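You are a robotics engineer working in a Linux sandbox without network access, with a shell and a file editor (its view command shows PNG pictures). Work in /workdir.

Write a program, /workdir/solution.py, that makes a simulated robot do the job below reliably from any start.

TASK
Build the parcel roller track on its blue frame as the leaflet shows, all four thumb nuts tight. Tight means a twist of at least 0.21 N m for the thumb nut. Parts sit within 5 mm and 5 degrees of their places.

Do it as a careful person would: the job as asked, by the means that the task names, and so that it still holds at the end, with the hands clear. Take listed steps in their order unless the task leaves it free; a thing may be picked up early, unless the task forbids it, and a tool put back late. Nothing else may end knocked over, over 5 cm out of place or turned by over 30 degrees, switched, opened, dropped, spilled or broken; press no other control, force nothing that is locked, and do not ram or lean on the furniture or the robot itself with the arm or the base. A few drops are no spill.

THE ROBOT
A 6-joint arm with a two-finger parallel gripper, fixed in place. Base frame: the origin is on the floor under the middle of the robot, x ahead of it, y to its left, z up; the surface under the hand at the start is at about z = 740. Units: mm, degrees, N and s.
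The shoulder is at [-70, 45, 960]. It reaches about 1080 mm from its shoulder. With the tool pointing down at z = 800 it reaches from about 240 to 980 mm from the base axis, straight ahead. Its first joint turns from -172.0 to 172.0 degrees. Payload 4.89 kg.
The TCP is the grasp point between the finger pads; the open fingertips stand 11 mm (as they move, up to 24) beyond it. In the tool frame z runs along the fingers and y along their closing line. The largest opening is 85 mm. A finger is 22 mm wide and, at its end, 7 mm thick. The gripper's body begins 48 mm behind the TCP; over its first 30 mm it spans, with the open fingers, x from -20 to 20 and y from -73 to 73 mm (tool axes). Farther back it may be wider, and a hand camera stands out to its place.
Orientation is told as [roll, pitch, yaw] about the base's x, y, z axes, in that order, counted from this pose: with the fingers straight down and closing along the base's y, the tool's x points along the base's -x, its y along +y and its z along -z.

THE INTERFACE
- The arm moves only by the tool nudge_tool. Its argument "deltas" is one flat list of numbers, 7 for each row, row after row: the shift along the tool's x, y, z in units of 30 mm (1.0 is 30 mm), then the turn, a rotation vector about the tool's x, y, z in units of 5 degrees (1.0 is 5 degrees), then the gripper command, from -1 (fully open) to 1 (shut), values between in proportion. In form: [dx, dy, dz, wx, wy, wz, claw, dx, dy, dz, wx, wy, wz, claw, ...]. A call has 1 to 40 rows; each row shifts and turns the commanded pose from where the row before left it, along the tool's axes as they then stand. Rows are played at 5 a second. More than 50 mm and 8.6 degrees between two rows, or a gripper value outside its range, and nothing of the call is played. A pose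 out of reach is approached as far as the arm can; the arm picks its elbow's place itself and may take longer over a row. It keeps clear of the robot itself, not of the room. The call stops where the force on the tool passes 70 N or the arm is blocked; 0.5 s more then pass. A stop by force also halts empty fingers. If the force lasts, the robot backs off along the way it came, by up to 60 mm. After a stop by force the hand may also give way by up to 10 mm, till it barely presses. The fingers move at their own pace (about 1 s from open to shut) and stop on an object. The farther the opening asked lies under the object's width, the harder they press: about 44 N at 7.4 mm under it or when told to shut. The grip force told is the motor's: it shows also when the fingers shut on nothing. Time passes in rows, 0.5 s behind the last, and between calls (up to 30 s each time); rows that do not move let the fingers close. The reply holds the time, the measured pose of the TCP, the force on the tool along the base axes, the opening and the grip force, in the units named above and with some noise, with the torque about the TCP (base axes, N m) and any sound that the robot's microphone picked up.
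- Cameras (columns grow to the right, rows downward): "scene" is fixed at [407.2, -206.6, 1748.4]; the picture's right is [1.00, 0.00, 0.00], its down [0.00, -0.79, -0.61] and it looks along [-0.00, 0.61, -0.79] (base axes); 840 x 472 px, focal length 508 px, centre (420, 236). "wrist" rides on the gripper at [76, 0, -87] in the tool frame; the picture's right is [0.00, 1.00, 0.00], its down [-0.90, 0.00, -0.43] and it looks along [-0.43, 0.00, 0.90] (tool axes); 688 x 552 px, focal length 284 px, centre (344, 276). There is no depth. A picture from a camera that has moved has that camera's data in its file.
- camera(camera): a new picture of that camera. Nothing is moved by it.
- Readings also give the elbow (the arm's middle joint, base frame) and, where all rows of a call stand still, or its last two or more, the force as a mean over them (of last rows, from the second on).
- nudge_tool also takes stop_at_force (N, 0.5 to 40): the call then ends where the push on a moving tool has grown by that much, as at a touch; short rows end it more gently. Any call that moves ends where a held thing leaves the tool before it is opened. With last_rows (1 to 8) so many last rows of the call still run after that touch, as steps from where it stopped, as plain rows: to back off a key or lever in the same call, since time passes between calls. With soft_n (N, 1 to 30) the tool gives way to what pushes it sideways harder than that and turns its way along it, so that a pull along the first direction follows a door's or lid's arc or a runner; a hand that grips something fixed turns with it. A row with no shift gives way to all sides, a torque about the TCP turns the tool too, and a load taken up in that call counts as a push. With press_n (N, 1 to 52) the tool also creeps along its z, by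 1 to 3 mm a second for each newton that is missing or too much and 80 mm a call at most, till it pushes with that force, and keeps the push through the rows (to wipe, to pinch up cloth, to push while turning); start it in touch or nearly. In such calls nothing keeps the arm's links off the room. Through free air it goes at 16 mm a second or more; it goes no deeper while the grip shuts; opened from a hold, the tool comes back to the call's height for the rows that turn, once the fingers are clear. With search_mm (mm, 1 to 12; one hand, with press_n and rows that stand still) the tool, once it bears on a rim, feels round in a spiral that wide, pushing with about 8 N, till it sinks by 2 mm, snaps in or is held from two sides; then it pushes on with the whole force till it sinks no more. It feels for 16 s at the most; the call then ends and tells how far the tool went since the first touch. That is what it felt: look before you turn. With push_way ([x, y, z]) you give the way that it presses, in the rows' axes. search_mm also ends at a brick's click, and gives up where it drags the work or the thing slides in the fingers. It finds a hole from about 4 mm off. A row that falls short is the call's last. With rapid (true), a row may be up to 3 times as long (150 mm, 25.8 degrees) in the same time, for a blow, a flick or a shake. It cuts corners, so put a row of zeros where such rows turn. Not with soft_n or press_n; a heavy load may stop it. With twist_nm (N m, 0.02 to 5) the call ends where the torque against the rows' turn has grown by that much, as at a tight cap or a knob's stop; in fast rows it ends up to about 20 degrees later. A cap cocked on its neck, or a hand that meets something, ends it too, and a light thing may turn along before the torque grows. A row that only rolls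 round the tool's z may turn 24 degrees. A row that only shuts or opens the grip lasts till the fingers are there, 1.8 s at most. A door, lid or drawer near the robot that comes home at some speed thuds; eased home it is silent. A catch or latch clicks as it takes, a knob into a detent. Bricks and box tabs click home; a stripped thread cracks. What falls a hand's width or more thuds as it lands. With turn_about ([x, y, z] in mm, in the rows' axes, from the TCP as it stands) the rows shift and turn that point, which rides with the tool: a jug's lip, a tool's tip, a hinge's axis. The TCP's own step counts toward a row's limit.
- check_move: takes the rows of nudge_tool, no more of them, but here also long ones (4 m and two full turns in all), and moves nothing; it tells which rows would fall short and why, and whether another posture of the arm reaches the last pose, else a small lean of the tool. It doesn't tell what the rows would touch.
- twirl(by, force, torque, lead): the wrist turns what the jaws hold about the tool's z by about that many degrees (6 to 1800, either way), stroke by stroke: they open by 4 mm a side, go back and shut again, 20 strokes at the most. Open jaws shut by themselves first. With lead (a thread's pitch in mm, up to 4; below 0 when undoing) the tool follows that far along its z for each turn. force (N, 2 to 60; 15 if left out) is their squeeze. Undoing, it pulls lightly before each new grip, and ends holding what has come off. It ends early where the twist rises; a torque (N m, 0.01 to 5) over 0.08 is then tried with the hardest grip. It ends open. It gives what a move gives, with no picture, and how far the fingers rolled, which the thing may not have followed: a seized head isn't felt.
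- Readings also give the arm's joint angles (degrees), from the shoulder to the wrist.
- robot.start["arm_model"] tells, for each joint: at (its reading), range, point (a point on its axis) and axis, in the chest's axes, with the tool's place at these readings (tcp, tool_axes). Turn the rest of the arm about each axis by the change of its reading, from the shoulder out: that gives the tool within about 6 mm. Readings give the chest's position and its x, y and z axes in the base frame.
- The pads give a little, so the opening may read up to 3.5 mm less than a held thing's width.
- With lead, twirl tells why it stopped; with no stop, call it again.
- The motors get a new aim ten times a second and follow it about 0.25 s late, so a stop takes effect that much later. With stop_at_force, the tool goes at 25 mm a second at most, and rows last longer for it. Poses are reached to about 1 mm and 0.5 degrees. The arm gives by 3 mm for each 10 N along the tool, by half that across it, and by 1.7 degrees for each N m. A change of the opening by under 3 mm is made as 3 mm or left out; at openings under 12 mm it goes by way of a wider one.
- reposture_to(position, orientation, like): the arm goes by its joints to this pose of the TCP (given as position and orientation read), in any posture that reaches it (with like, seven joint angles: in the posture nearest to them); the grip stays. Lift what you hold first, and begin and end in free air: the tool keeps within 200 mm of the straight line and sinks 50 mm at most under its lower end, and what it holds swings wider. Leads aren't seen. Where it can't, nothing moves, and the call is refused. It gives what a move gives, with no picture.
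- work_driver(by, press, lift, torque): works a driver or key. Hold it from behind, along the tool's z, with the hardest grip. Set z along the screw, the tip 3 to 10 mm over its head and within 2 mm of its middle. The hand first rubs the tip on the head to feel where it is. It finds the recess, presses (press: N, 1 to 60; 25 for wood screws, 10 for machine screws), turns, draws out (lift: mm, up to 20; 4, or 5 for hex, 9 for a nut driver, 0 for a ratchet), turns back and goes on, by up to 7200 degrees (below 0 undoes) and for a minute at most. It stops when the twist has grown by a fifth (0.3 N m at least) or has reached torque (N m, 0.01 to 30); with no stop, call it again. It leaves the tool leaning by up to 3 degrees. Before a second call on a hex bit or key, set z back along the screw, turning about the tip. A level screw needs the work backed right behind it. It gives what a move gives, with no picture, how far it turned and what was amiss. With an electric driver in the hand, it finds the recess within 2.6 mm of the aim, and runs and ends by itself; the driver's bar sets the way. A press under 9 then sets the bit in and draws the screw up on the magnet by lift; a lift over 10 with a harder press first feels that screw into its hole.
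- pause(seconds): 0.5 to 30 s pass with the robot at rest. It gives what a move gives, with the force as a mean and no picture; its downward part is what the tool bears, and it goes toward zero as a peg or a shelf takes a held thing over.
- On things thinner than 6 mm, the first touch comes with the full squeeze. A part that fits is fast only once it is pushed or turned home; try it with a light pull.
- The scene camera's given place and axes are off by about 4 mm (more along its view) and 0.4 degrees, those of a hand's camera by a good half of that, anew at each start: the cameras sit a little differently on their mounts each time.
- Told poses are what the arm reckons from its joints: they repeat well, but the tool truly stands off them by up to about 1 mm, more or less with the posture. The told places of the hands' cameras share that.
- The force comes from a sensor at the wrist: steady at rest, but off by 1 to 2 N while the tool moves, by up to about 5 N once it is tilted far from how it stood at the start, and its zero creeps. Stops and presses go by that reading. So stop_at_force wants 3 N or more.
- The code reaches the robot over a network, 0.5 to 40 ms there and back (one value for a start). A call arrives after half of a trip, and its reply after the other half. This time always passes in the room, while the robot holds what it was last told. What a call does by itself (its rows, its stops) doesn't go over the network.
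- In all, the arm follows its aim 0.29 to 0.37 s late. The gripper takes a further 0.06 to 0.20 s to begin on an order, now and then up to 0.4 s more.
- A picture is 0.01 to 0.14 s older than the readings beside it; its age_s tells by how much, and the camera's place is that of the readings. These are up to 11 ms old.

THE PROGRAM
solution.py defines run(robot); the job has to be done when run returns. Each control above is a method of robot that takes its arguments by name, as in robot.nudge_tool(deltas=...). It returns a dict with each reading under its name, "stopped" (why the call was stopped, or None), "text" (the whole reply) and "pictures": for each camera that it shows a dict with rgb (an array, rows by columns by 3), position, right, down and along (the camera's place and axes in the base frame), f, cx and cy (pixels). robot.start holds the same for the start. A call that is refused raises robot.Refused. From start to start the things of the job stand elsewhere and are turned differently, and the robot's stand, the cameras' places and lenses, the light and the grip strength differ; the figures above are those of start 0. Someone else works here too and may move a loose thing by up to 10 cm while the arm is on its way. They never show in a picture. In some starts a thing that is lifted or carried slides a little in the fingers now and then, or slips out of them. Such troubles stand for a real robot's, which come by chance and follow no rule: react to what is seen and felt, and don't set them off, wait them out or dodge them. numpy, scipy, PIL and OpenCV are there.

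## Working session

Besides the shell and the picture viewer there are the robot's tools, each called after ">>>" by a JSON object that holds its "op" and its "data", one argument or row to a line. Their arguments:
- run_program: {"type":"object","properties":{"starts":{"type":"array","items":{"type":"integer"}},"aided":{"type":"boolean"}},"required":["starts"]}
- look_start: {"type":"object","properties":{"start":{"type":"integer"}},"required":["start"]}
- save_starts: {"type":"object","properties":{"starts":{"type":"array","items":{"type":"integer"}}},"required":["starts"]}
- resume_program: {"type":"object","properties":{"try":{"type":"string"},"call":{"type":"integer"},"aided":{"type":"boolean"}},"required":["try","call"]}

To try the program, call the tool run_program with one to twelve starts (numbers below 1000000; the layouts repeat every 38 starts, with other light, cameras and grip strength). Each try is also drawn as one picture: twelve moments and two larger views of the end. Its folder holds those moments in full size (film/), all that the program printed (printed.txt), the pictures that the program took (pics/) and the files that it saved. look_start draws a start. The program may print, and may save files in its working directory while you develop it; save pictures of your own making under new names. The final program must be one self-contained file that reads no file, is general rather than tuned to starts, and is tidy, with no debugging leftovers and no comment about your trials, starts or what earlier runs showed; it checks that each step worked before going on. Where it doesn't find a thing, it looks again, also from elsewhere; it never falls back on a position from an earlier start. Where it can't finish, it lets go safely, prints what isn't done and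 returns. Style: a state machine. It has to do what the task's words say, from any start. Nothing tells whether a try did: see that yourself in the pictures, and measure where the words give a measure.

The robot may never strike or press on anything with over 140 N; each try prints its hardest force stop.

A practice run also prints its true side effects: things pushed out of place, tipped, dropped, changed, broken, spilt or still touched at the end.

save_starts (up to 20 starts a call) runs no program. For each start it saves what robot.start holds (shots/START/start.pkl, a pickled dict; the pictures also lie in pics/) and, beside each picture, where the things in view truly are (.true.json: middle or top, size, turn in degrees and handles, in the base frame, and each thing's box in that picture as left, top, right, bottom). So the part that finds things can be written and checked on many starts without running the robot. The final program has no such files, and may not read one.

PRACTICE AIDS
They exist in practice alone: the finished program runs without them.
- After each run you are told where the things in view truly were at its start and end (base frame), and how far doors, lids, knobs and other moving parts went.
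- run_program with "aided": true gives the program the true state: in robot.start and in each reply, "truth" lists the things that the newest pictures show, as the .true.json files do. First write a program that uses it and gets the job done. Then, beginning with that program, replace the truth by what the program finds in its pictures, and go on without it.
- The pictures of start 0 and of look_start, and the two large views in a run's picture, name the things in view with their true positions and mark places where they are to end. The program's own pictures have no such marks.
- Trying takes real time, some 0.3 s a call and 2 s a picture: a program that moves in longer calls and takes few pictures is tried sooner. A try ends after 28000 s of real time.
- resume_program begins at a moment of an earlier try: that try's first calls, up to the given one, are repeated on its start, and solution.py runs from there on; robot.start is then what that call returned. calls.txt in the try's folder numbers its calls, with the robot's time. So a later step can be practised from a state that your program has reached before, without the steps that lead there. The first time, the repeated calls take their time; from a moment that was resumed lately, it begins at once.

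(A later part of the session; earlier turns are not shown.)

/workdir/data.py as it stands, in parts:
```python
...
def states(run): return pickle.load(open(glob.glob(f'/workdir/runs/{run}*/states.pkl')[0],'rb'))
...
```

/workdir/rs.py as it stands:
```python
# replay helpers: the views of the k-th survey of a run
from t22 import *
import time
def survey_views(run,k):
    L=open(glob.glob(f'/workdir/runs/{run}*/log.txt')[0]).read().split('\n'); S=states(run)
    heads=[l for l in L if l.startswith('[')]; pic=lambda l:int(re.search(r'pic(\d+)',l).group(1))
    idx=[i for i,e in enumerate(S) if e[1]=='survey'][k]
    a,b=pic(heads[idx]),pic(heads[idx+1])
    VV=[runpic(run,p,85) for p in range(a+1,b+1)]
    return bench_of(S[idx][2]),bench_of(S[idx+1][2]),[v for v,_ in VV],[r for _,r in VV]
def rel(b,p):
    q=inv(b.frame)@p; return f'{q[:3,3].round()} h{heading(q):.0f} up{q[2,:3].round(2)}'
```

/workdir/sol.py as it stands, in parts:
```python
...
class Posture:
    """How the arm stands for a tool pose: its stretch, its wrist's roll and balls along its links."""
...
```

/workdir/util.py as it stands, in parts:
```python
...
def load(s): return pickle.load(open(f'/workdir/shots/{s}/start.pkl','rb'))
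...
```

View /workdir/v/s.png

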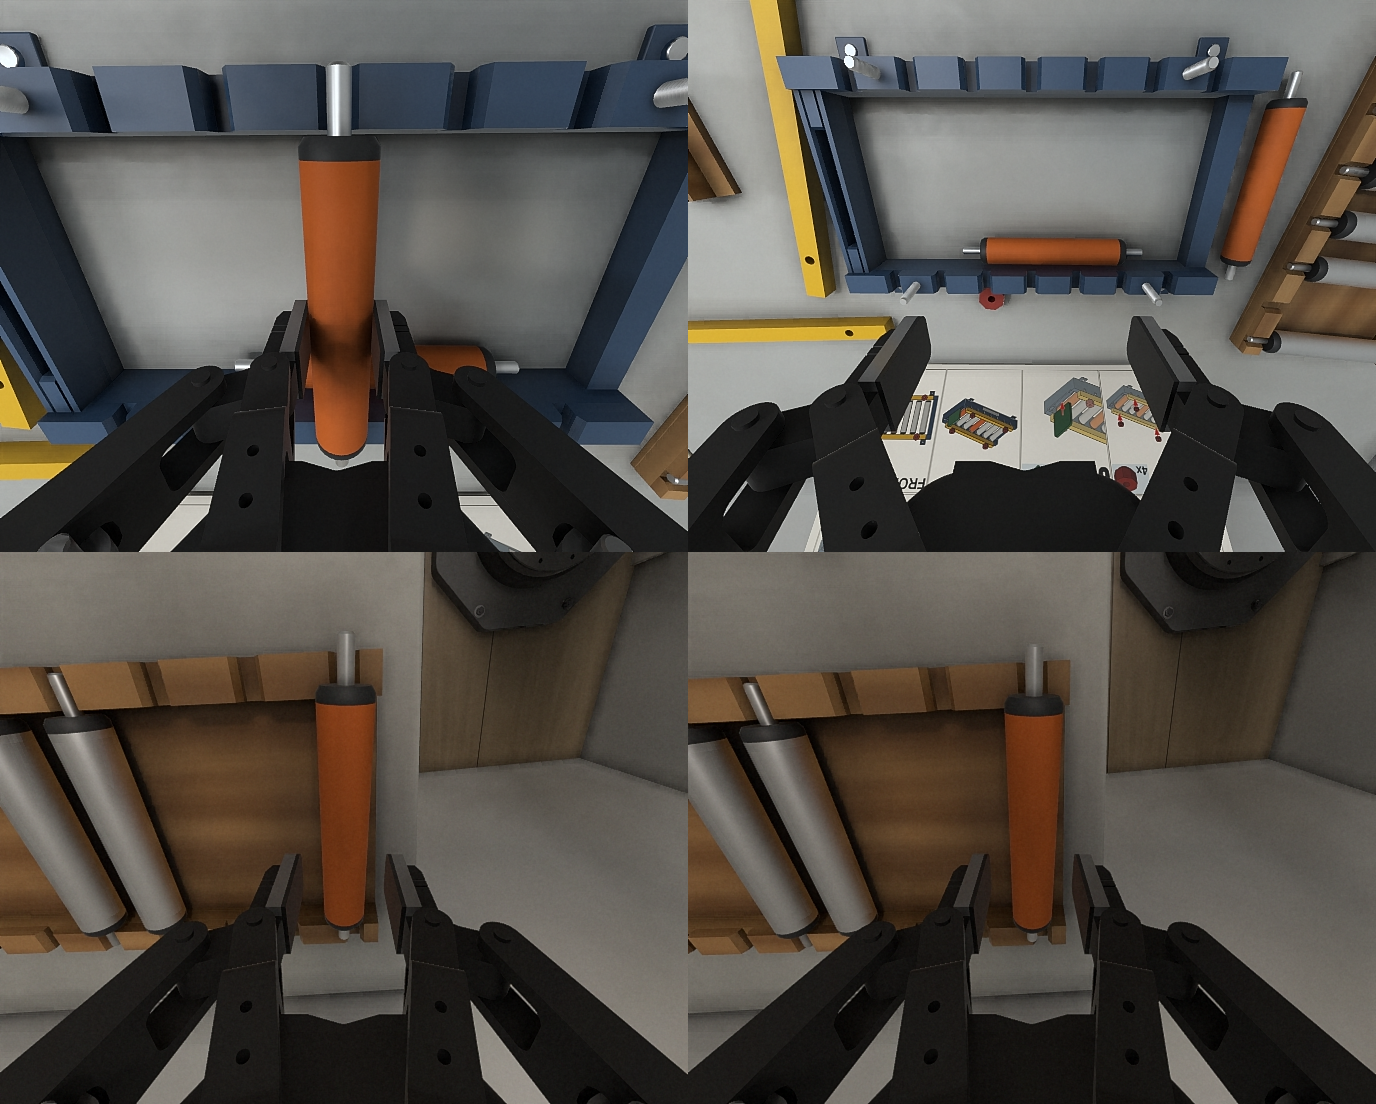

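```bash
cd /workdir; show(){ echo "=== $1"; tail -n $2 runs/041_start$1/log.txt | sed 's/the commanded pose.*//; s/ cpu[0-9]*//' | grep -v "in_seat\|^\[.*\(recover\|choose\)" | cut -c1-${3:-150}; }; show 210 40; show 211 42 120 | grep -v "nudge\|feel"; show 206 22 120| grep -v "nudge\|feel"
```

```text
=== 210
      feel touch=False left=0.7 before [ 0.15 -0.03 -0.45 -0.16 -0.08  0.12] after [ 0.28  0.31 -0.75 -0.16  0.02  0.12]
      pic90 in hand True [-0.12 -0.06 -0.07  0.    0.01 -0.01] agree 0.96/114 w=19.9 F=[0.2, 0.5, -1.0]
[467s #264 pic90] carry guide bar [315. -42.  45.]
carry: the arm stopped on its way: DROP: the held thing left the tool
[470s #266 pic90] survey guide bar [315. -42.  45.]
      review guide bar [ 2.51  1.01  0.    0.    0.   -0.31] agree 0.02 0.02/735
      fallen guide bar [283. -28.  10.] 90 up [-0.  0.  1.] agree 1.00
[504s #288 pic101] approach guide bar [283. -28.  10.]
      follow guide bar True [ 0.13 -0.31 -0.01  0.   -0.   -0.03] agree 0.98/312
      follow guide bar True [-0.1   0.23  0.01  0.   -0.    0.01] agree 1.00/220
[534s #292 pic103] take guide bar [284. -28.  10.]
      #294 nudge_tool {'stop_at_force': 8} rows=10 z=778.2 F=[0.1, 0.3, 1.0] T=[-0.02, 0.02, -0.02] w=26.4 stopped in row 10: touch
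      feel touch=True left=3.8 before [-0.03  0.3  -0.2   0.03  0.08 -0.03] after [-0.25  0.45 -3.78  0.13  0.09 -0.04]
take: the fingers met something beside the guide bar
[540s #295 pic103] survey guide bar [284. -28.  10.]
[575s #317 pic114] approach guide bar [283. -28.  10.]
      follow guide bar True [ 0.36 -0.04  0.   -0.   -0.   -0.07] agree 1.00/298
      follow guide bar True [-0.17 -0.26  0.01  0.   -0.01  0.04] agree 1.00/268
[586s #321 pic116] take guide bar [284. -28.  10.]
      #323 nudge_tool {'stop_at_force': 8} rows=10 z=779.0 F=[-0.2, 0.1, 1.1] T=[0.01, -0.01, -0.04] w=26.4 stopped in row 10: touch
      feel touch=True left=5.1 before [ 0.35 -0.13  0.02  0.13  0.1   0.12] after [ 0.43  0.74 -5.27  0.17  0.12  0.14]
take: the fingers met something beside the guide bar
[591s #324 pic116] survey guide bar [284. -28.  10.]
[628s #346 pic127] approach guide bar [284. -28.  10.]
      follow guide bar True [ 0.14 -0.52 -0.01 -0.    0.   -0.04] agree 1.00/312
      follow guide bar True [-0.29  0.21  0.01 -0.    0.    0.03] agree 1.00/220
[635s #350 pic129] take guide bar [284. -28.  10.]
      #352 nudge_tool {'stop_at_force': 8} rows=10 z=778.2 F=[-0.4, 0.3, 1.6] T=[-0.04, -0.02, 0.0] w=26.4 stopped in row 10: touch
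      feel touch=True left=3.8 before [0.09 0.06 0.11 0.02 0.18 0.19] after [-0.1  -0.28 -3.79 -0.08  0.22  0.13]
take: the fingers met something beside the guide bar
[639s #352 pic129] finish guide bar [284. -28.  10.]
Not fitted: guide bar, guide bar, thumb nut, thumb nut, thumb nut, thumb nut, end stop
END sim 643s real 745s 123 calls 355 pics 130
=== 211
[382s #185 pic70] survey steel roller [-526.  361.   50.]
      review steel roller [ 0.56 -1.82 -0.24  0.    0.01 -0.31] agree 0.15 0.30/186
      fallen steel roller [-527.  361.   14.] -117 up [0. 0. 1.] agree 0.98
[466s #221 pic88] approach steel roller [-527.  361.   14.]
      follow steel roller True [-0.39  0.14  0.01 -0.    0.    0.08] agree 1.00/148
      follow steel roller True [ 0.11  0.   -0.01 -0.   -0.   -0.01] agree 0.98/151
[503s #225 pic90] take steel roller [-527.  362.   14.]
[510s #229 pic90] lift steel roller [-527.  362.   14.]
      pic91 in hand True [-0.18 -0.   -0.03 -0.   -0.1   0.36] agree 0.94/95 w=26.7 F=[0.2, 0.1, -2.7]
[513s #232 pic91] park steel roller [-527.  362.   49.]
park: there is no free way past the leaflet
[518s #235 pic91] survey steel roller [-527.  362.   49.]
      review steel roller [-0.   -1.73 -0.29 -0.   -0.01 -0.15] agree 0.15 0.30/186
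      fallen steel roller [-528.  362.   14.] -117 up [0. 0. 1.] agree 0.97
[603s #271 pic109] approach steel roller [-528.  362.   14.]
      follow steel roller True [-0.65 -0.42  0.   -0.    0.    0.02] agree 0.99/147
      follow steel roller True [ 0.3   0.02 -0.02 -0.   -0.    0.02] agree 0.97/151
[640s #275 pic111] take steel roller [-528.  362.   14.]
[647s #279 pic111] lift steel roller [-528.  362.   14.]
      pic112 in hand True [ 0.25 -0.06  0.13 -0.   -0.01 -0.27] agree 0.92/95 w=27.2 F=[1.0, -0.1, -2.9]
[650s #282 pic112] park steel roller [-528.  362.   48.]
park: there is no free way past the leaflet
[650s #282 pic112] finish steel roller [-528.  362.   48.]
Not fitted: steel roller, steel roller, steel roller, steel roller, guide bar, guide bar, thumb nut, thumb nut, thumb nu
END sim 659s real 906s 251 calls 287 pics 113
=== 206
[763s #441 pic144] tighten thumb nut [-115.  -88.   95.]
[764s #442 pic144] check thumb nut [-115.  -88.   95.]
choose: no thumb nut can be taken
[765s #443 pic144] survey thumb nut [-67.  54.  48.]
choose: no thumb nut can be taken
[808s #465 pic155] survey thumb nut [-67.  54.  47.]
choose: no thumb nut can be taken
[852s #487 pic166] survey thumb nut [-67.  54.  48.]
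choose: no thumb nut can be taken
[896s #509 pic177] finish thumb nut [-67.  54.  48.]
Not fitted: thumb nut, end stop
END sim 910s real 989s 183 calls 511 pics 178
```

```bash
cd /workdir; show(){ echo "=== $1"; tail -n $2 runs/041_start$1/log.txt | sed 's/the commanded pose.*//; s/ cpu[0-9]*//' | grep -v "in_seat\|^\[.*\(choose\)" | cut -c1-${3:-150}; }; show 202 22; show 207 22 ; show 208 28; grep -B8 -A1 "^take:" runs/041_start202/log.txt | cut -c1-150;  grep -B9 "^set_in:" runs/041_start207/log.txt | cut -c1-150
```

```text
=== 202
      #513 nudge_tool {'stop_at_force': 20} rows=8 z=803.5 F=[-0.3, 0.5, -1.1] T=[-0.1, -0.11, -0.05] w=26.9 
      feel touch=False left=-0.4 before [ 0.04 -0.17 -0.04 -0.04  0.12  0.04] after [ 0.23 -0.07  0.31 -0.04  0.12  0.04]
[930s #514 pic170] park thumb nut [  30. -138.    9.]
      #517 nudge_tool {'stop_at_force': 4} rows=7 z=771.6 F=[0.1, -0.4, -0.5] T=[0.08, 0.18, -0.01] w=26.9 stopped in row 7: touch
      feel touch=True left=1.4 before [-0.23  0.53  0.05 -0.07 -0.36 -0.13] after [ 0.55  0.42 -1.44 -0.07 -0.26 -0.13]
[943s #520 pic170] survey thumb nut [ 220. -180.   13.]
[976s #542 pic181] approach thumb nut [ 220. -176.   13.]
      follow thumb nut True [ 0.    0.23  0.07 -0.11 -0.    0.  ] agree 0.99/67
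approach: the arm doesn't reach that far
[980s #545 pic182] recover thumb nut [ 220. -177.   13.]
[983s #547 pic182] survey thumb nut [ 220. -177.   13.]
[1016s #569 pic193] approach thumb nut [ 220. -176.   13.]
      follow thumb nut True [ 0.    0.35  0.33  1.05 -0.    0.  ] agree 1.00/67
approach: the arm doesn't reach that far
[1021s #572 pic194] recover thumb nut [ 220. -177.   13.]
recover: the arm doesn't reach that far
[1022s #574 pic194] recover thumb nut [ 220. -177.   13.]
[1022s #574 pic194] finish thumb nut [ 220. -177.   13.]
Not fitted: thumb nut, end stop
END sim 1024s real 1172s 191 calls 576 pics 194
=== 207
      feel touch=False left=0.7 before [ 0.19  0.23 -0.47  0.14 -0.1  -0.  ] after [ 0.53  0.52 -0.49  0.17 -0.12 -0.  ]
[1218s #734 pic255] lift end stop [175.   0.  61.]
      #735 nudge_tool {'stop_at_force': 20} rows=8 z=876.0 F=[-0.8, 1.3, -2.2] T=[-0.31, 0.03, 0.14] w=8.0 
      feel touch=False left=-0.0 before [ 0.42  0.59 -0.29  0.14 -0.1  -0.  ] after [ 0.22  0.45  0.19  0.14 -0.1  -0.  ]
[1221s #736 pic255] carry end stop [175.   0.  61.]
[1226s #737 pic255] set_in end stop [175.   0.  61.]
      pic256 in hand True [14.8  -0.02  4.79  0.11 -2.1  -0.01] agree 0.98/43 w=8.0 F=[-2.1, -0.9, -1.1]
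      pic257 in hand True [ 0.01 -0.    0.03 -0.01  0.01  0.  ] agree 0.93/43 w=8.0 F=[-1.4, 0.3, -0.9]
      #742 nudge_tool {'stop_at_force': 6} rows=11 z=823.3 F=[-2.9, -1.1, 4.5] T=[0.36, -0.45, -0.05] w=8.0 
      feel touch=False left=2.3 before [-0.27  0.11  0.23  0.2   0.14  0.12] after [-1.64  0.17 -1.57  0.23 -0.76  0.06]
[1233s #743 pic257] check end stop [174.  -1.  88.]
check: the arm doesn't reach that far
[1235s #745 pic257] recover end stop [174.  -1.  88.]
recover: the arm doesn't reach that far
[1236s #747 pic257] recover end stop [174.  -1.  88.]
recover: the arm doesn't reach that far
[1238s #749 pic257] recover end stop [174.  -1.  88.]
recover: the arm doesn't reach that far
[1239s #751 pic257] recover end stop [174.  -1.  88.]
[1239s #751 pic257] finish end stop [174.  -1.  88.]
Not fitted: end stop
END sim 1241s real 1299s 187 calls 753 pics 257
=== 208
carry: the arm stopped on its way: DROP: the held thing left the tool
[1309s #756 pic267] recover thumb nut [-221.  181.   45.]
[1310s #757 pic267] survey thumb nut [-221.  181.   45.]
      review thumb nut [ 0. -0.  0. -0. -0. -0.] agree 0.00 0.00/262
      fallen thumb nut [-22.   3.  53.] -19 up [-0.79 -0.29 -0.54] agree 0.94
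[1341s #779 pic278] approach thumb nut [-22.   3.  53.]
      follow thumb nut True [-2.14 -0.22 -2.22  0.24 -0.29  1.5 ] agree 0.94/68
      follow thumb nut True [-2.42 -0.11  0.27  1.38 -0.09 -1.1 ] agree 0.85/60
      follow thumb nut True [-0.85  0.82  0.48 -1.38 -0.74  2.66] agree 0.80/40
[1359s #785 pic281] take thumb nut [-25.   3.  57.]
      #787 nudge_tool {'stop_at_force': 8} rows=10 z=818.7 F=[-0.6, 0.2, 0.0] T=[-0.02, -0.07, 0.03] w=33.5 
      feel touch=False left=-0.2 before [-0.28  0.04  0.39 -0.24 -0.11  0.19] after [ 0.16  0.09  0.23 -0.29 -0.14  0.24]
[1365s #789 pic281] lift thumb nut [-25.   3.  57.]
      #790 nudge_tool {'stop_at_force': 20} rows=8 z=853.1 F=[-0.5, 0.4, -0.8] T=[-0.02, -0.07, 0.0] w=26.6 
      feel touch=False left=-0.7 before [ 0.05  0.09  0.15  0.24 -0.24  0.26] after [-0.04  0.72  0.93  0.24 -0.24  0.26]
[1369s #791 pic281] park thumb nut [-25.   3.  57.]
      #794 nudge_tool {'stop_at_force': 4} rows=7 z=774.4 F=[-0.9, 1.2, 0.2] T=[-0.15, -0.1, -0.01] w=26.6 stopped in row 7: touch
      feel touch=True left=6.4 before [ 0.11  0.42 -0.4  -0.13 -0.07  0.06] after [ 4.07 -0.12 -4.93 -0.03 -0.07  0.06]
park: the arm doesn't reach that far
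[1384s #798 pic281] recover thumb nut [-200. -160.   14.]
recover: the arm doesn't reach that far
[1386s #800 pic281] recover thumb nut [-200. -160.   14.]
recover: the arm doesn't reach that far
[1387s #802 pic281] recover thumb nut [-200. -160.   14.]
[1387s #802 pic281] finish thumb nut [-200. -160.   14.]
Not fitted: thumb nut, end stop
END sim 1389s real 1433s 219 calls 804 pics 281
      fallen brake roller [-98. 133.  33.] 160 up [-0.28 -0.    0.96] agree 0.97
[338s #179 pic64 cpu85] choose brake roller [-320.  178.   49.]
[338s #179 pic64 cpu86] approach brake roller [-98. 133.  33.]
      follow brake roller True [-0.07  0.22  0.08  0.    0.   -0.14] agree 0.92/152
      follow brake roller True [-0.09 -0.3   0.44 -0.01  0.    0.06] agree 0.88/136
[353s #183 pic66 cpu87] take brake roller [-98. 133.  34.]
      #185 nudge_tool {'stop_at_force': 8} rows=10 z=795.1 F=[0.4, 0.3, 1.0] T=[0.14, -0.01, 0.02] w=37.6 stopped in row 10: touch
      feel touch=True left=6.8 before [ 0.1   0.24  0.13  0.12  0.   -0.08] after [ 0.03  0.65 -7.24 -0.05  0.01 -0.1 ]
take: the fingers met something beside the brake roller
[358s #185 pic66 cpu87] recover brake roller [-98. 133.  34.]
      feel touch=False left=0.1 before [ 0.   -0.2  -0.26  0.01 -0.04  0.29] after [-0.77 -0.6  -0.07  0.01 -0.15  0.36]
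[906s #526 pic185 cpu157] lift thumb nut [ 343. -115.    9.]
      #527 nudge_tool {'stop_at_force': 20} rows=8 z=803.5 F=[-0.8, 1.0, -1.3] T=[-0.11, -0.09, -0.01] w=26.8 
      feel touch=False left=0.5 before [-0.74 -0.35 -0.14  0.01 -0.04 -0.21] after [-0.57 -0.2  -0.54  0.01 -0.04 -0.21]
      pic186 in hand True [-0.11 -0.02 -0.03  0.   -0.03 -0.  ] agree 1.00/40 w=26.8 F=[-0.8, 0.8, -1.5]
[910s #529 pic186 cpu157] carry thumb nut [ 342. -115.   44.]
[916s #530 pic186 cpu157] set_in thumb nut [ 342. -115.   44.]
      pic187 in hand True [-0.66 -0.02 -0.49 -0.   -0.09 -0.  ] agree 1.00/40 w=26.8 F=[-0.8, 0.9, -0.2]
      pic188 in hand True [-0.09  0.02 -0.06 -0.   -0.06 -0.  ] agree 1.00/40 w=26.8 F=[-0.3, 0.5, -0.3]
set_in: the thumb nut sits askew in the fingers
```

```bash
cd /workdir; cat > t35.py <<'E'
from rs import *
for run in ('041_start202','041_start207','041_start208'):
    S=states(run)
    for n,name,s in S[-6:]:
        a=s['arm']['aim']; P=Posture(a)
        print(run[-3:],n,name,a[:3,3].round(),'z-axis',a[:3,2].round(2),'cam',(a[:3,0]).round(2),f'r{P.radius:.0f} span{P.span:.0f} sw{P.swing:.0f} roll{P.roll:.0f} wrist',P.balls[1].round(),'fore',P.balls[4].round(),P.sound)
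E
python3 t35.py; python3 - <<'E'
import pickle
s=pickle.load(open('/workdir/shots/0/start.pkl','rb')); print(s['arm_model'])
E
```

```text
202 547 survey [433. -64. 868.] z-axis [ 0.5   0.03 -0.87] cam [-0.86 -0.06 -0.5 ] r262 span155 sw-47 roll-47 wrist [ 312.  -72. 1078.] fore [ 150.  -95. 1043.] True
202 569 choose [ 560. -245.  970.] z-axis [-0.09 -0.   -1.  ] cam [-1.   -0.    0.09] r576 span528 sw-39 roll-39 wrist [ 581. -245. 1211.] fore [ 420. -287. 1218.] True
202 569 approach [ 560. -245.  970.] z-axis [-0.09 -0.   -1.  ] cam [-1.   -0.    0.09] r576 span528 sw-39 roll-39 wrist [ 581. -245. 1211.] fore [ 420. -287. 1218.] True
202 572 recover [430. -95. 844.] z-axis [ 0.5   0.01 -0.87] cam [-0.87 -0.01 -0.5 ] r268 span150 sw-51 roll-48 wrist [ 309.  -97. 1054.] fore [ 146. -107. 1020.] True
202 574 recover [419. -95. 863.] z-axis [ 0.5   0.01 -0.87] cam [-0.87 -0.01 -0.5 ] r257 span149 sw-54 roll-50 wrist [ 298.  -97. 1072.] fore [ 134. -101. 1040.] True
202 574 finish [419. -95. 863.] z-axis [ 0.5   0.01 -0.87] cam [-0.87 -0.01 -0.5 ] r257 span149 sw-54 roll-50 wrist [ 298.  -97. 1072.] fore [ 134. -101. 1040.] True
207 743 check [449. 237. 821.] z-axis [ 0.55  0.54 -0.64] cam [-0.45 -0.45 -0.77] r278 span170 sw-6 roll-38 wrist [317. 107. 976.] fore [223. -18. 916.] True
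207 745 recover [436. 225. 836.] z-axis [ 0.55  0.54 -0.64] cam [-0.45 -0.45 -0.77] r261 span145 sw-9 roll-42 wrist [303.  95. 991.] fore [201. -23. 933.] True
207 747 recover [436. 225. 836.] z-axis [ 0.55  0.54 -0.64] cam [-0.45 -0.45 -0.77] r261 span145 sw-9 roll-42 wrist [303.  95. 991.] fore [200. -23. 933.] True
207 749 recover [436. 225. 836.] z-axis [ 0.55  0.54 -0.64] cam [-0.45 -0.45 -0.77] r261 span145 sw-9 roll-42 wrist [303.  95. 991.] fore [200. -23. 933.] True
207 751 recover [436. 225. 836.] z-axis [ 0.55  0.54 -0.64] cam [-0.45 -0.45 -0.77] r261 span145 sw-9 roll-42 wrist [303.  95. 991.] fore [200. -23. 933.] True
207 751 finish [436. 225. 836.] z-axis [ 0.55  0.54 -0.64] cam [-0.45 -0.45 -0.77] r261 span145 sw-9 roll-42 wrist [303.  95. 991.] fore [200. -23. 933.] True
208 789 lift [379. 450. 819.] z-axis [ 0.23  0.22 -0.95] cam [-0.08  0.98  0.2 ] r476 span366 sw40 roll127 wrist [ 322.  397. 1048.] fore [ 336.  234. 1017.] True
208 791 park [379. 450. 854.] z-axis [ 0.23  0.21 -0.95] cam [-0.08  0.98  0.2 ] r476 span374 sw40 roll127 wrist [ 322.  398. 1083.] fore [ 337.  234. 1052.] True
208 798 recover [146. 418. 792.] z-axis [-0.02  0.7  -0.71] cam [-0.01  0.71  0.7 ] r263 span149 sw39 roll138 wrist [151. 247. 963.] fore [169.  89. 912.] True
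208 800 recover [146. 418. 792.] z-axis [-0.02  0.7  -0.71] cam [-0.01  0.71  0.7 ] r263 span149 sw39 roll138 wrist [151. 247. 963.] fore [169.  89. 912.] True
208 802 recover [146. 418. 792.] z-axis [-0.02  0.7  -0.71] cam [-0.01  0.71  0.7 ] r263 span149 sw39 roll138 wrist [151. 247. 963.] fore [169.  89. 912.] True
208 802 finish [146. 418. 792.] z-axis [-0.02  0.7  -0.71] cam [-0.01  0.71  0.7 ] r263 span149 sw39 roll138 wrist [151. 247. 963.] fore [169.  89. 912.] True
{'at': [70.79, -1.91, 0.0, 107.68, 105.79, 90.0, 70.84], 'range': [[-170.0, 170.0], [-95.0, 112.0], [0.0, 0.0], [2.0, 164.0], [-66.0, 273.0], [-170.0, 170.0], [-175.0, 175.0]], 'point': [[60.0, 0.0, 0.0], [-70.3, 45.4, 0.0], [-70.3, 45.4, 0.0], [48.7, -11.1, 424.8], [172.8, 345.1, 318.2], [52.9, 386.9, 318.2], [85.8, 481.4, 218.3]], 'axis': [[0.0, 0.0, 1.0], [-0.9443, 0.329, 0.0], [0.0, 0.0, 0.0], [-0.9443, 0.329, 0.0], [0.9443, -0.329, 0.0], [-0.329, -0.9443, -0.0004], [0.0001, 0.0004, -1.0]], 'slides': [False, False, False, False, False, False, False], 'tcp': [85.8, 481.4, 76.2], 'tool_axes': [[-1.0, 0.0008, -0.0001], [0.0008, 1.0, 0.0004], [0.0001, 0.0004, -1.0]]}
```

```bash
cd /workdir; python3 - <<'E'
import cv2,glob,numpy as np
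ims=[]
for s in (202,207,208):
    f=sorted(glob.glob(f'runs/041_start{s}/film/*')); print([x.split('/')[-1] for x in f][-4:])
    im=cv2.imread(f'runs/041_start{s}/film.png'); ims.append(im[620:980,:640])
cv2.imwrite('v/s.png',np.vstack([np.hstack(ims[:2]),np.hstack([ims[2],ims[2]*0])]))
E
```

```text
['08_572s.png', '09_707s.png', '10_925s.png', '11_1024s.png']
['08_805s.png', '09_946s.png', '10_1109s.png', '11_1241s.png']
['08_848s.png', '09_1048s.png', '10_1229s.png', '11_1389s.png']
```

View /workdir/v/s.png

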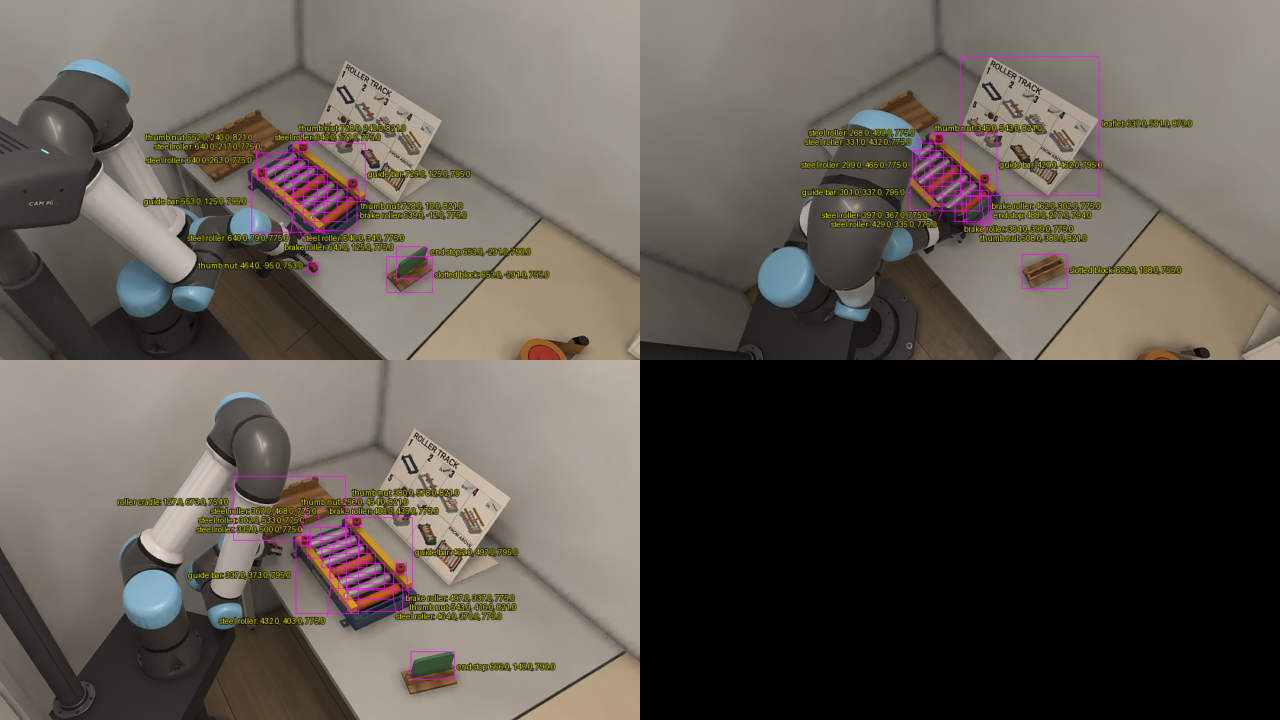

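```bash
cd /workdir; ls; wc -l src/*; cat src/a_geometry.py src/b_models.py
```

```text
arm0.py
ba.py
cal.pkl
core0.py
data.py
dev_extra.py
dev_tail.py
drop_extra.py
e1.py
e2.py
e3.py
e4.py
ed.py
exphead.py
first.py
flip_extra.py
keep
lg.py
lint.py
mk.sh
mkdev.py
o1.py
o2.py
o3.py
o4.py
o5.py
o6.py
o7.py
o8.py
pics
rough.pkl
rs.py
runs
sh.py
shots
slips.py
sol.py
solution.py
src
start0
t1.py
t10.py
t11.py
t12.py
t13.py
t14.py
t15.py
t16.py
t17.py
t18.py
t19.py
t2.py
t20.py
t21.py
t22.py
t23.py
t24.py
t25.py
t26.py
t27.py
t28.py
t29.py
t3.py
t30.py
t31.py
t32.py
t33.py
t34.py
t35.py
t4.py
t5.py
t6.py
t7.py
t8.py
t9.py
toss_extra.py
truth_dump.py
util.py
v
  121 src/a_geometry.py
  161 src/b_models.py
  103 src/c_vision.py
  153 src/d_fit.py
  281 src/e_search.py
  235 src/f_plan.py
  101 src/g_arm.py
  199 src/h_bench.py
  401 src/i_job.py
 1755 total
"""Builds the parcel roller track that the leaflet shows.

The program is a state machine (see Job). It finds the bolted frame, calibrates the wrist camera
on it and maps the bench. Then it fetches the parts in the leaflet's order, measures how each sits
in the fingers, sets it in by feel and checks it. Units are mm, degrees, N and s; poses are 4 x 4
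matrices in the base frame unless a name or a comment says otherwise.
"""
import itertools
from contextlib import suppress
from dataclasses import dataclass, replace
from functools import cached_property, lru_cache
from operator import attrgetter

import cv2
import numpy as np
from numpy.linalg import inv, norm
from scipy.spatial import ConvexHull
from scipy.spatial.transform import Rotation

# ------------------------------------------------------------------------------------ geometry


def shift(x=0.0, y=0.0, z=0.0):
    pose = np.eye(4)
    pose[:3, 3] = x, y, z
    return pose


def turn(x=0.0, y=0.0, z=0.0):
    """The pose of a rotation vector."""
    pose = np.eye(4)
    pose[:3, :3] = cv2.Rodrigues(np.radians([x, y, z], dtype=float))[0]
    return pose


def step(delta):
    return shift(*delta[:3]) @ turn(*delta[3:6])


def gap(start, goal):
    """The shift and rotation vector, in the axes of start, that lead to goal."""
    relative = inv(start) @ goal
    return np.r_[relative[:3, 3], Rotation.from_matrix(relative[:3, :3]).as_rotvec(degrees=True)]


def apply(pose, points):
    return np.asarray(points, float) @ pose[:3, :3].T + pose[:3, 3]


def unit(vectors):
    return vectors / np.maximum(norm(vectors, axis=-1, keepdims=True), 1e-9)


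def heading(pose):
    return np.degrees(np.arctan2(pose[1, 0], pose[0, 0]))


def wrap(angle, period=360.0):
    return (angle + period / 2) % period - period / 2


def circle(radius, corners, start=0.0):
    angles = np.radians(start + np.arange(corners) * 360 / corners)
    return radius * np.c_[np.cos(angles), np.sin(angles)]


class Solid:
    """A convex body, given by its corners."""

    def __init__(self, corners):
        self.corners = np.array(corners, float)
        self.hull = ConvexHull(self.corners)
        self.planes = np.unique(self.hull.equations.round(5), axis=0)

    @cached_property
    def edges(self):
        """Points along the edges, each with the normals of the two faces that meet there."""
        rows, faces, normals = [], self.hull.simplices, self.hull.equations[:, :3]
        for i, neighbours in enumerate(self.hull.neighbors):
            for j in neighbours:
                if i < j and normals[i] @ normals[j] < 0.9999:
                    a, b = self.corners[np.intersect1d(faces[i], faces[j])]
                    count = max(1, round(norm(b - a) / 2.5))
                    rows += [(a + (b - a) * (k + 0.5) / count, normals[i], normals[j])
                             for k in range(count)]
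        return np.array(rows).transpose(1, 0, 2)

    @cached_property
    def wire(self):
        return np.vstack([self.corners, self.edges[0][::3]])

    @cached_property
    def skin(self):
        """Points that cover the surface."""
        low, high = self.corners.min(0), self.corners.max(0)
        spacing = max(4.0, norm(high - low) / 55)
        axes = [np.linspace(a, b, int((b - a) / spacing) + 2) for a, b in zip(low, high)]
        grid = np.stack(np.meshgrid(*axes), -1).reshape(-1, 3)
        depth = self.distance(grid)
        return np.vstack([self.wire, grid[(depth < 0.1) & (depth > -0.7 * spacing)]])

    def distance(self, points):
        """How far points lie outside at least; below zero inside."""
        return (points @ self.planes[:, :3].T + self.planes[:, 3]).max(1)

    def hides(self, eye, points):
        """Which points have this body, grown a little, between them and the eye."""
        normals, offsets = self.planes[:, :3], self.planes[:, 3] - 1.2
        near, far = normals @ eye + offsets, points @ normals.T + offsets
        crossing = near / np.where(near * far < 0, near - far, np.inf)
        enters = np.where(near > 0, np.where(far < 0, crossing, 2), 0).max(1)
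        return enters < np.where((near < 0) & (far > 0), crossing, 1).min(1)


def prism(section, axis, low, high):
    return Solid([np.insert(point, axis, end) for point in np.array(section, float)
                  for end in (low, high)])


def box(xs, ys, zs):
    return Solid(list(itertools.product(xs, ys, zs)))

# ------------------------------------------------------------------------------------ the kit
# The frame's axes start on the bench under its middle; x runs toward the end stop's pocket.
# A part's axes start at its middle; the fingers close along its y and come down its z.

BENCH_Z = 740.0
SLOT_X = 46.0 * np.arange(-3, 4)
BRAKE_SLOTS = (3, 6)
RAIL_Y, RAIL_TOP, AXLE_Z = 88.0, 45.0, 35.0
STUD_X, STUD_TOP = 115.0, 78.0
STUDS = [(x, y) for y in (RAIL_Y, -RAIL_Y) for x in (-STUD_X, STUD_X)]
TUBE_END, CAP_END, CAP_RADIUS = 68.0, 75.0, 12.5
POCKET_X, POCKET_TOP, POCKET_FLOOR = 174.5, 38.0, 12.0


@dataclass(eq=False)
class Shape:
    """Solids of one colour, the fittings on them, and bores (x, radius, z of the two mouths)."""
    name: str
    colour: str
    solids: list
    fittings: tuple = ()
    bores: tuple = ()

    @cached_property
    def bodies(self):
        return [*self.solids, *self.fittings]

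    @cached_property
    def hull(self):
        return Solid(np.vstack([solid.corners for solid in self.bodies]))

    @cached_property
    def half(self):
        return abs(self.hull.corners).max(0)

    @cached_property
    def skin(self):
        return np.vstack([solid.skin for solid in self.bodies])


@dataclass(eq=False)
class Thing:
    shape: Shape
    pose: np.ndarray
    fallen: bool = False

    @property
    def place(self):
        return self.pose[:3, 3]

    @property
    def skin(self):
        return apply(self.pose, self.shape.skin)

    def distance(self, points):
        local = apply(inv(self.pose), points)
        return min(solid.distance(local).min() for solid in self.shape.bodies)

    def hides(self, eye, points):
        eye, points = apply(inv(self.pose), eye), apply(inv(self.pose), points)
        hidden = self.shape.hull.hides(eye, points)
        if hidden.any():
            hidden = np.any([solid.hides(eye, points) for solid in self.shape.bodies], axis=0)
        return hidden


def frame_shape():
    solids = [box((-185, -164), (-78, 78), (0, 20)), box((164, 185), (-78, 78), (0, POCKET_TOP))]
    for side in (-1, 1):
        solids.append(box((-185, 185), (78 * side, 98 * side), (0, 31)))
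        for a, b in zip([-185, *(SLOT_X + 4.5)], [*(SLOT_X - 4.5), 185]):
            tooth = [(a, 20), (b, 20), (b, 40.5), (a, 40.5),
                     (a + 2.7 * (a > -185), RAIL_TOP), (b - 2.7 * (b < 185), RAIL_TOP)]
            solids.append(prism(tooth, 1, 78 * side, 98 * side))
    return Shape("frame", "blue", solids)


def bolts_shape():
    studs = [prism(circle(4.2, 8) + stud, 2, RAIL_TOP, STUD_TOP) for stud in STUDS]
    lugs = [box((x - 12, x + 12), (y - 12, y + 12), (0, 8)) for x in (-150, 150) for y in (-110, 110)]
    return Shape("studs and lugs", "grey", studs + lugs)


def roller_shape(name, colour):
    return Shape(name, colour, [prism(circle(14, 32), 0, -TUBE_END, TUBE_END)],
                 [prism(circle(13.5, 16), 0, -CAP_END, CAP_END), prism(circle(4, 8), 0, -95, 95)])


def stop_shape():
    top = [corner + (38 * np.sign(corner[0]), 30.5) for corner in circle(12.1, 20, 9)[:10]]
    foot = [(-50, -37), (-45, -42.5), (45, -42.5), (50, -37)]
    return Shape("end stop", "green", [prism(top + foot, 1, -4, 4)])


FRAME = frame_shape()
BOLTS = bolts_shape()
BRAKE = roller_shape("brake roller", "orange")
STEEL = roller_shape("steel roller", "grey")
ROLLERS = (BRAKE, STEEL)
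BAR = Shape("guide bar", "yellow", [box((-160, 160), (-10, 10), (-10, 10))],
            bores=[(-STUD_X, 4.8, 10), (STUD_X, 4.8, 10)])
NUT = Shape("thumb nut", "red", [prism(circle(14.6, 8, 22.5), 2, -4.5, 9), prism(circle(9.5, 16), 2, -9, -4)],
            bores=[(0, 4.25, 9)])
STOP = stop_shape()
PARTS = {BRAKE: 2, STEEL: 5, BAR: 2, NUT: 4, STOP: 1}
STOP_STAND = Shape("slotted block", "brown",
                   [box((-60, 60), (-30, 30), (0, 8)), box((-60, 60), (-11, 11), (0, 30))])
CRADLE = Shape("cradle", "brown", [box((-162, 162), (-98, 98), (0, 6)),
                                   box((-162, 162), (78, 98), (0, 28)),
                                   box((-162, 162), (-98, -78), (0, 28))])
LEAFLET = Shape("leaflet", "lit", [prism([(0, 2), (132, 265), (135, 263), (3, 0)], 0, -210, 210)],
                [prism([(0, 0), (134, 265), (193, 0)], 0, -210, 210)])

BENCH_X, BENCH_FRONT, BENCH_BACK = 570.0, -220.0, 480.0
WALLS = Shape("walls", "grey", [box((-BENCH_X - 300, -BENCH_X), (-900, 900), (-100, 1000)),
                                box((-900, 900), (BENCH_BACK, BENCH_BACK + 300), (-100, 1000))])

# The leaflet's steps: each part with its seat on the frame.
SEATS = [
    *[(BRAKE, shift(SLOT_X[slot], 0, AXLE_Z) @ turn(z=90)) for slot in BRAKE_SLOTS],
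    *[(STEEL, shift(x, 0, AXLE_Z) @ turn(z=90)) for slot, x in enumerate(SLOT_X) if slot not in BRAKE_SLOTS],
    *[(BAR, shift(0, y, RAIL_TOP + 10)) for y in (RAIL_Y, -RAIL_Y)],
    *[(NUT, shift(x, y, RAIL_TOP + 29)) for x, y in STUDS],
    (STOP, shift(POCKET_X, 0, POCKET_FLOOR + 42.5) @ turn(z=90)),
]
# An end stop that lay flat is first stood on end in its pocket, where it can be gripped anew.
STOPOVERS = [shift(POCKET_X, 0, POCKET_FLOOR + 50) @ turn(z=90) @ turn(y=pitch) for pitch in (90, -90)]

# ------------------------------------------------------------------------------------ the hand

WIDE_OPEN = 85
HAND_DOWN = np.diag([-1.0, 1.0, -1.0, 1.0])


def fingertip(opening):
    """How far the fingertips, which swing on links, stand beyond the TCP."""
    return np.sqrt(57.5 ** 2 - (opening / 2 - 5.7) ** 2) - 33.0


@lru_cache(maxsize=None)
def finger_solids(opening, behind=0):
    """Both fingers with their links in the tool's axes, drawn out backward by behind."""
    a, tip = opening / 2, fingertip(opening)
    pieces = [(11, [(a, tip), (a + 7.5, tip), (a, tip - 38), (a + 7.5, tip - 38)]),
              (8, [(a + 7, tip - 7), (a + 12, tip - 22), (a + 13, tip - 38), (a + 7, tip - 38)]),
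              (14, [(a + 1, tip - 38), (a + 14, tip - 38), (a + 14, tip - 52), (a + 1, tip - 52)]),
              (20, [(a + 1, tip - 48), (a + 14, tip - 48), (21, -78), (6, -78)]),
              (14, [(a + 12, tip - 44), (a + 32, tip - 44), (73, -66), (73, -78), (45, -78)])]
    return [prism([(side * y, z - back) for y, z in section for back in {0, behind}], 0, -half, half)
            for half, section in pieces for side in (-1, 1)]


PALM = [box((-20, 20), (-40, 40), (-80, -48)), prism(circle(46, 12), 2, -200, -62),
        box((35, 102), (-22, 22), (-140, -72))]



def hand(x, y, z, yaw, pitch=0.0):
    """A tool pose with the fingers down; a pitch above zero tips them toward the camera's side."""
    return shift(x, y, z) @ turn(z=yaw) @ HAND_DOWN @ turn(y=pitch)
```

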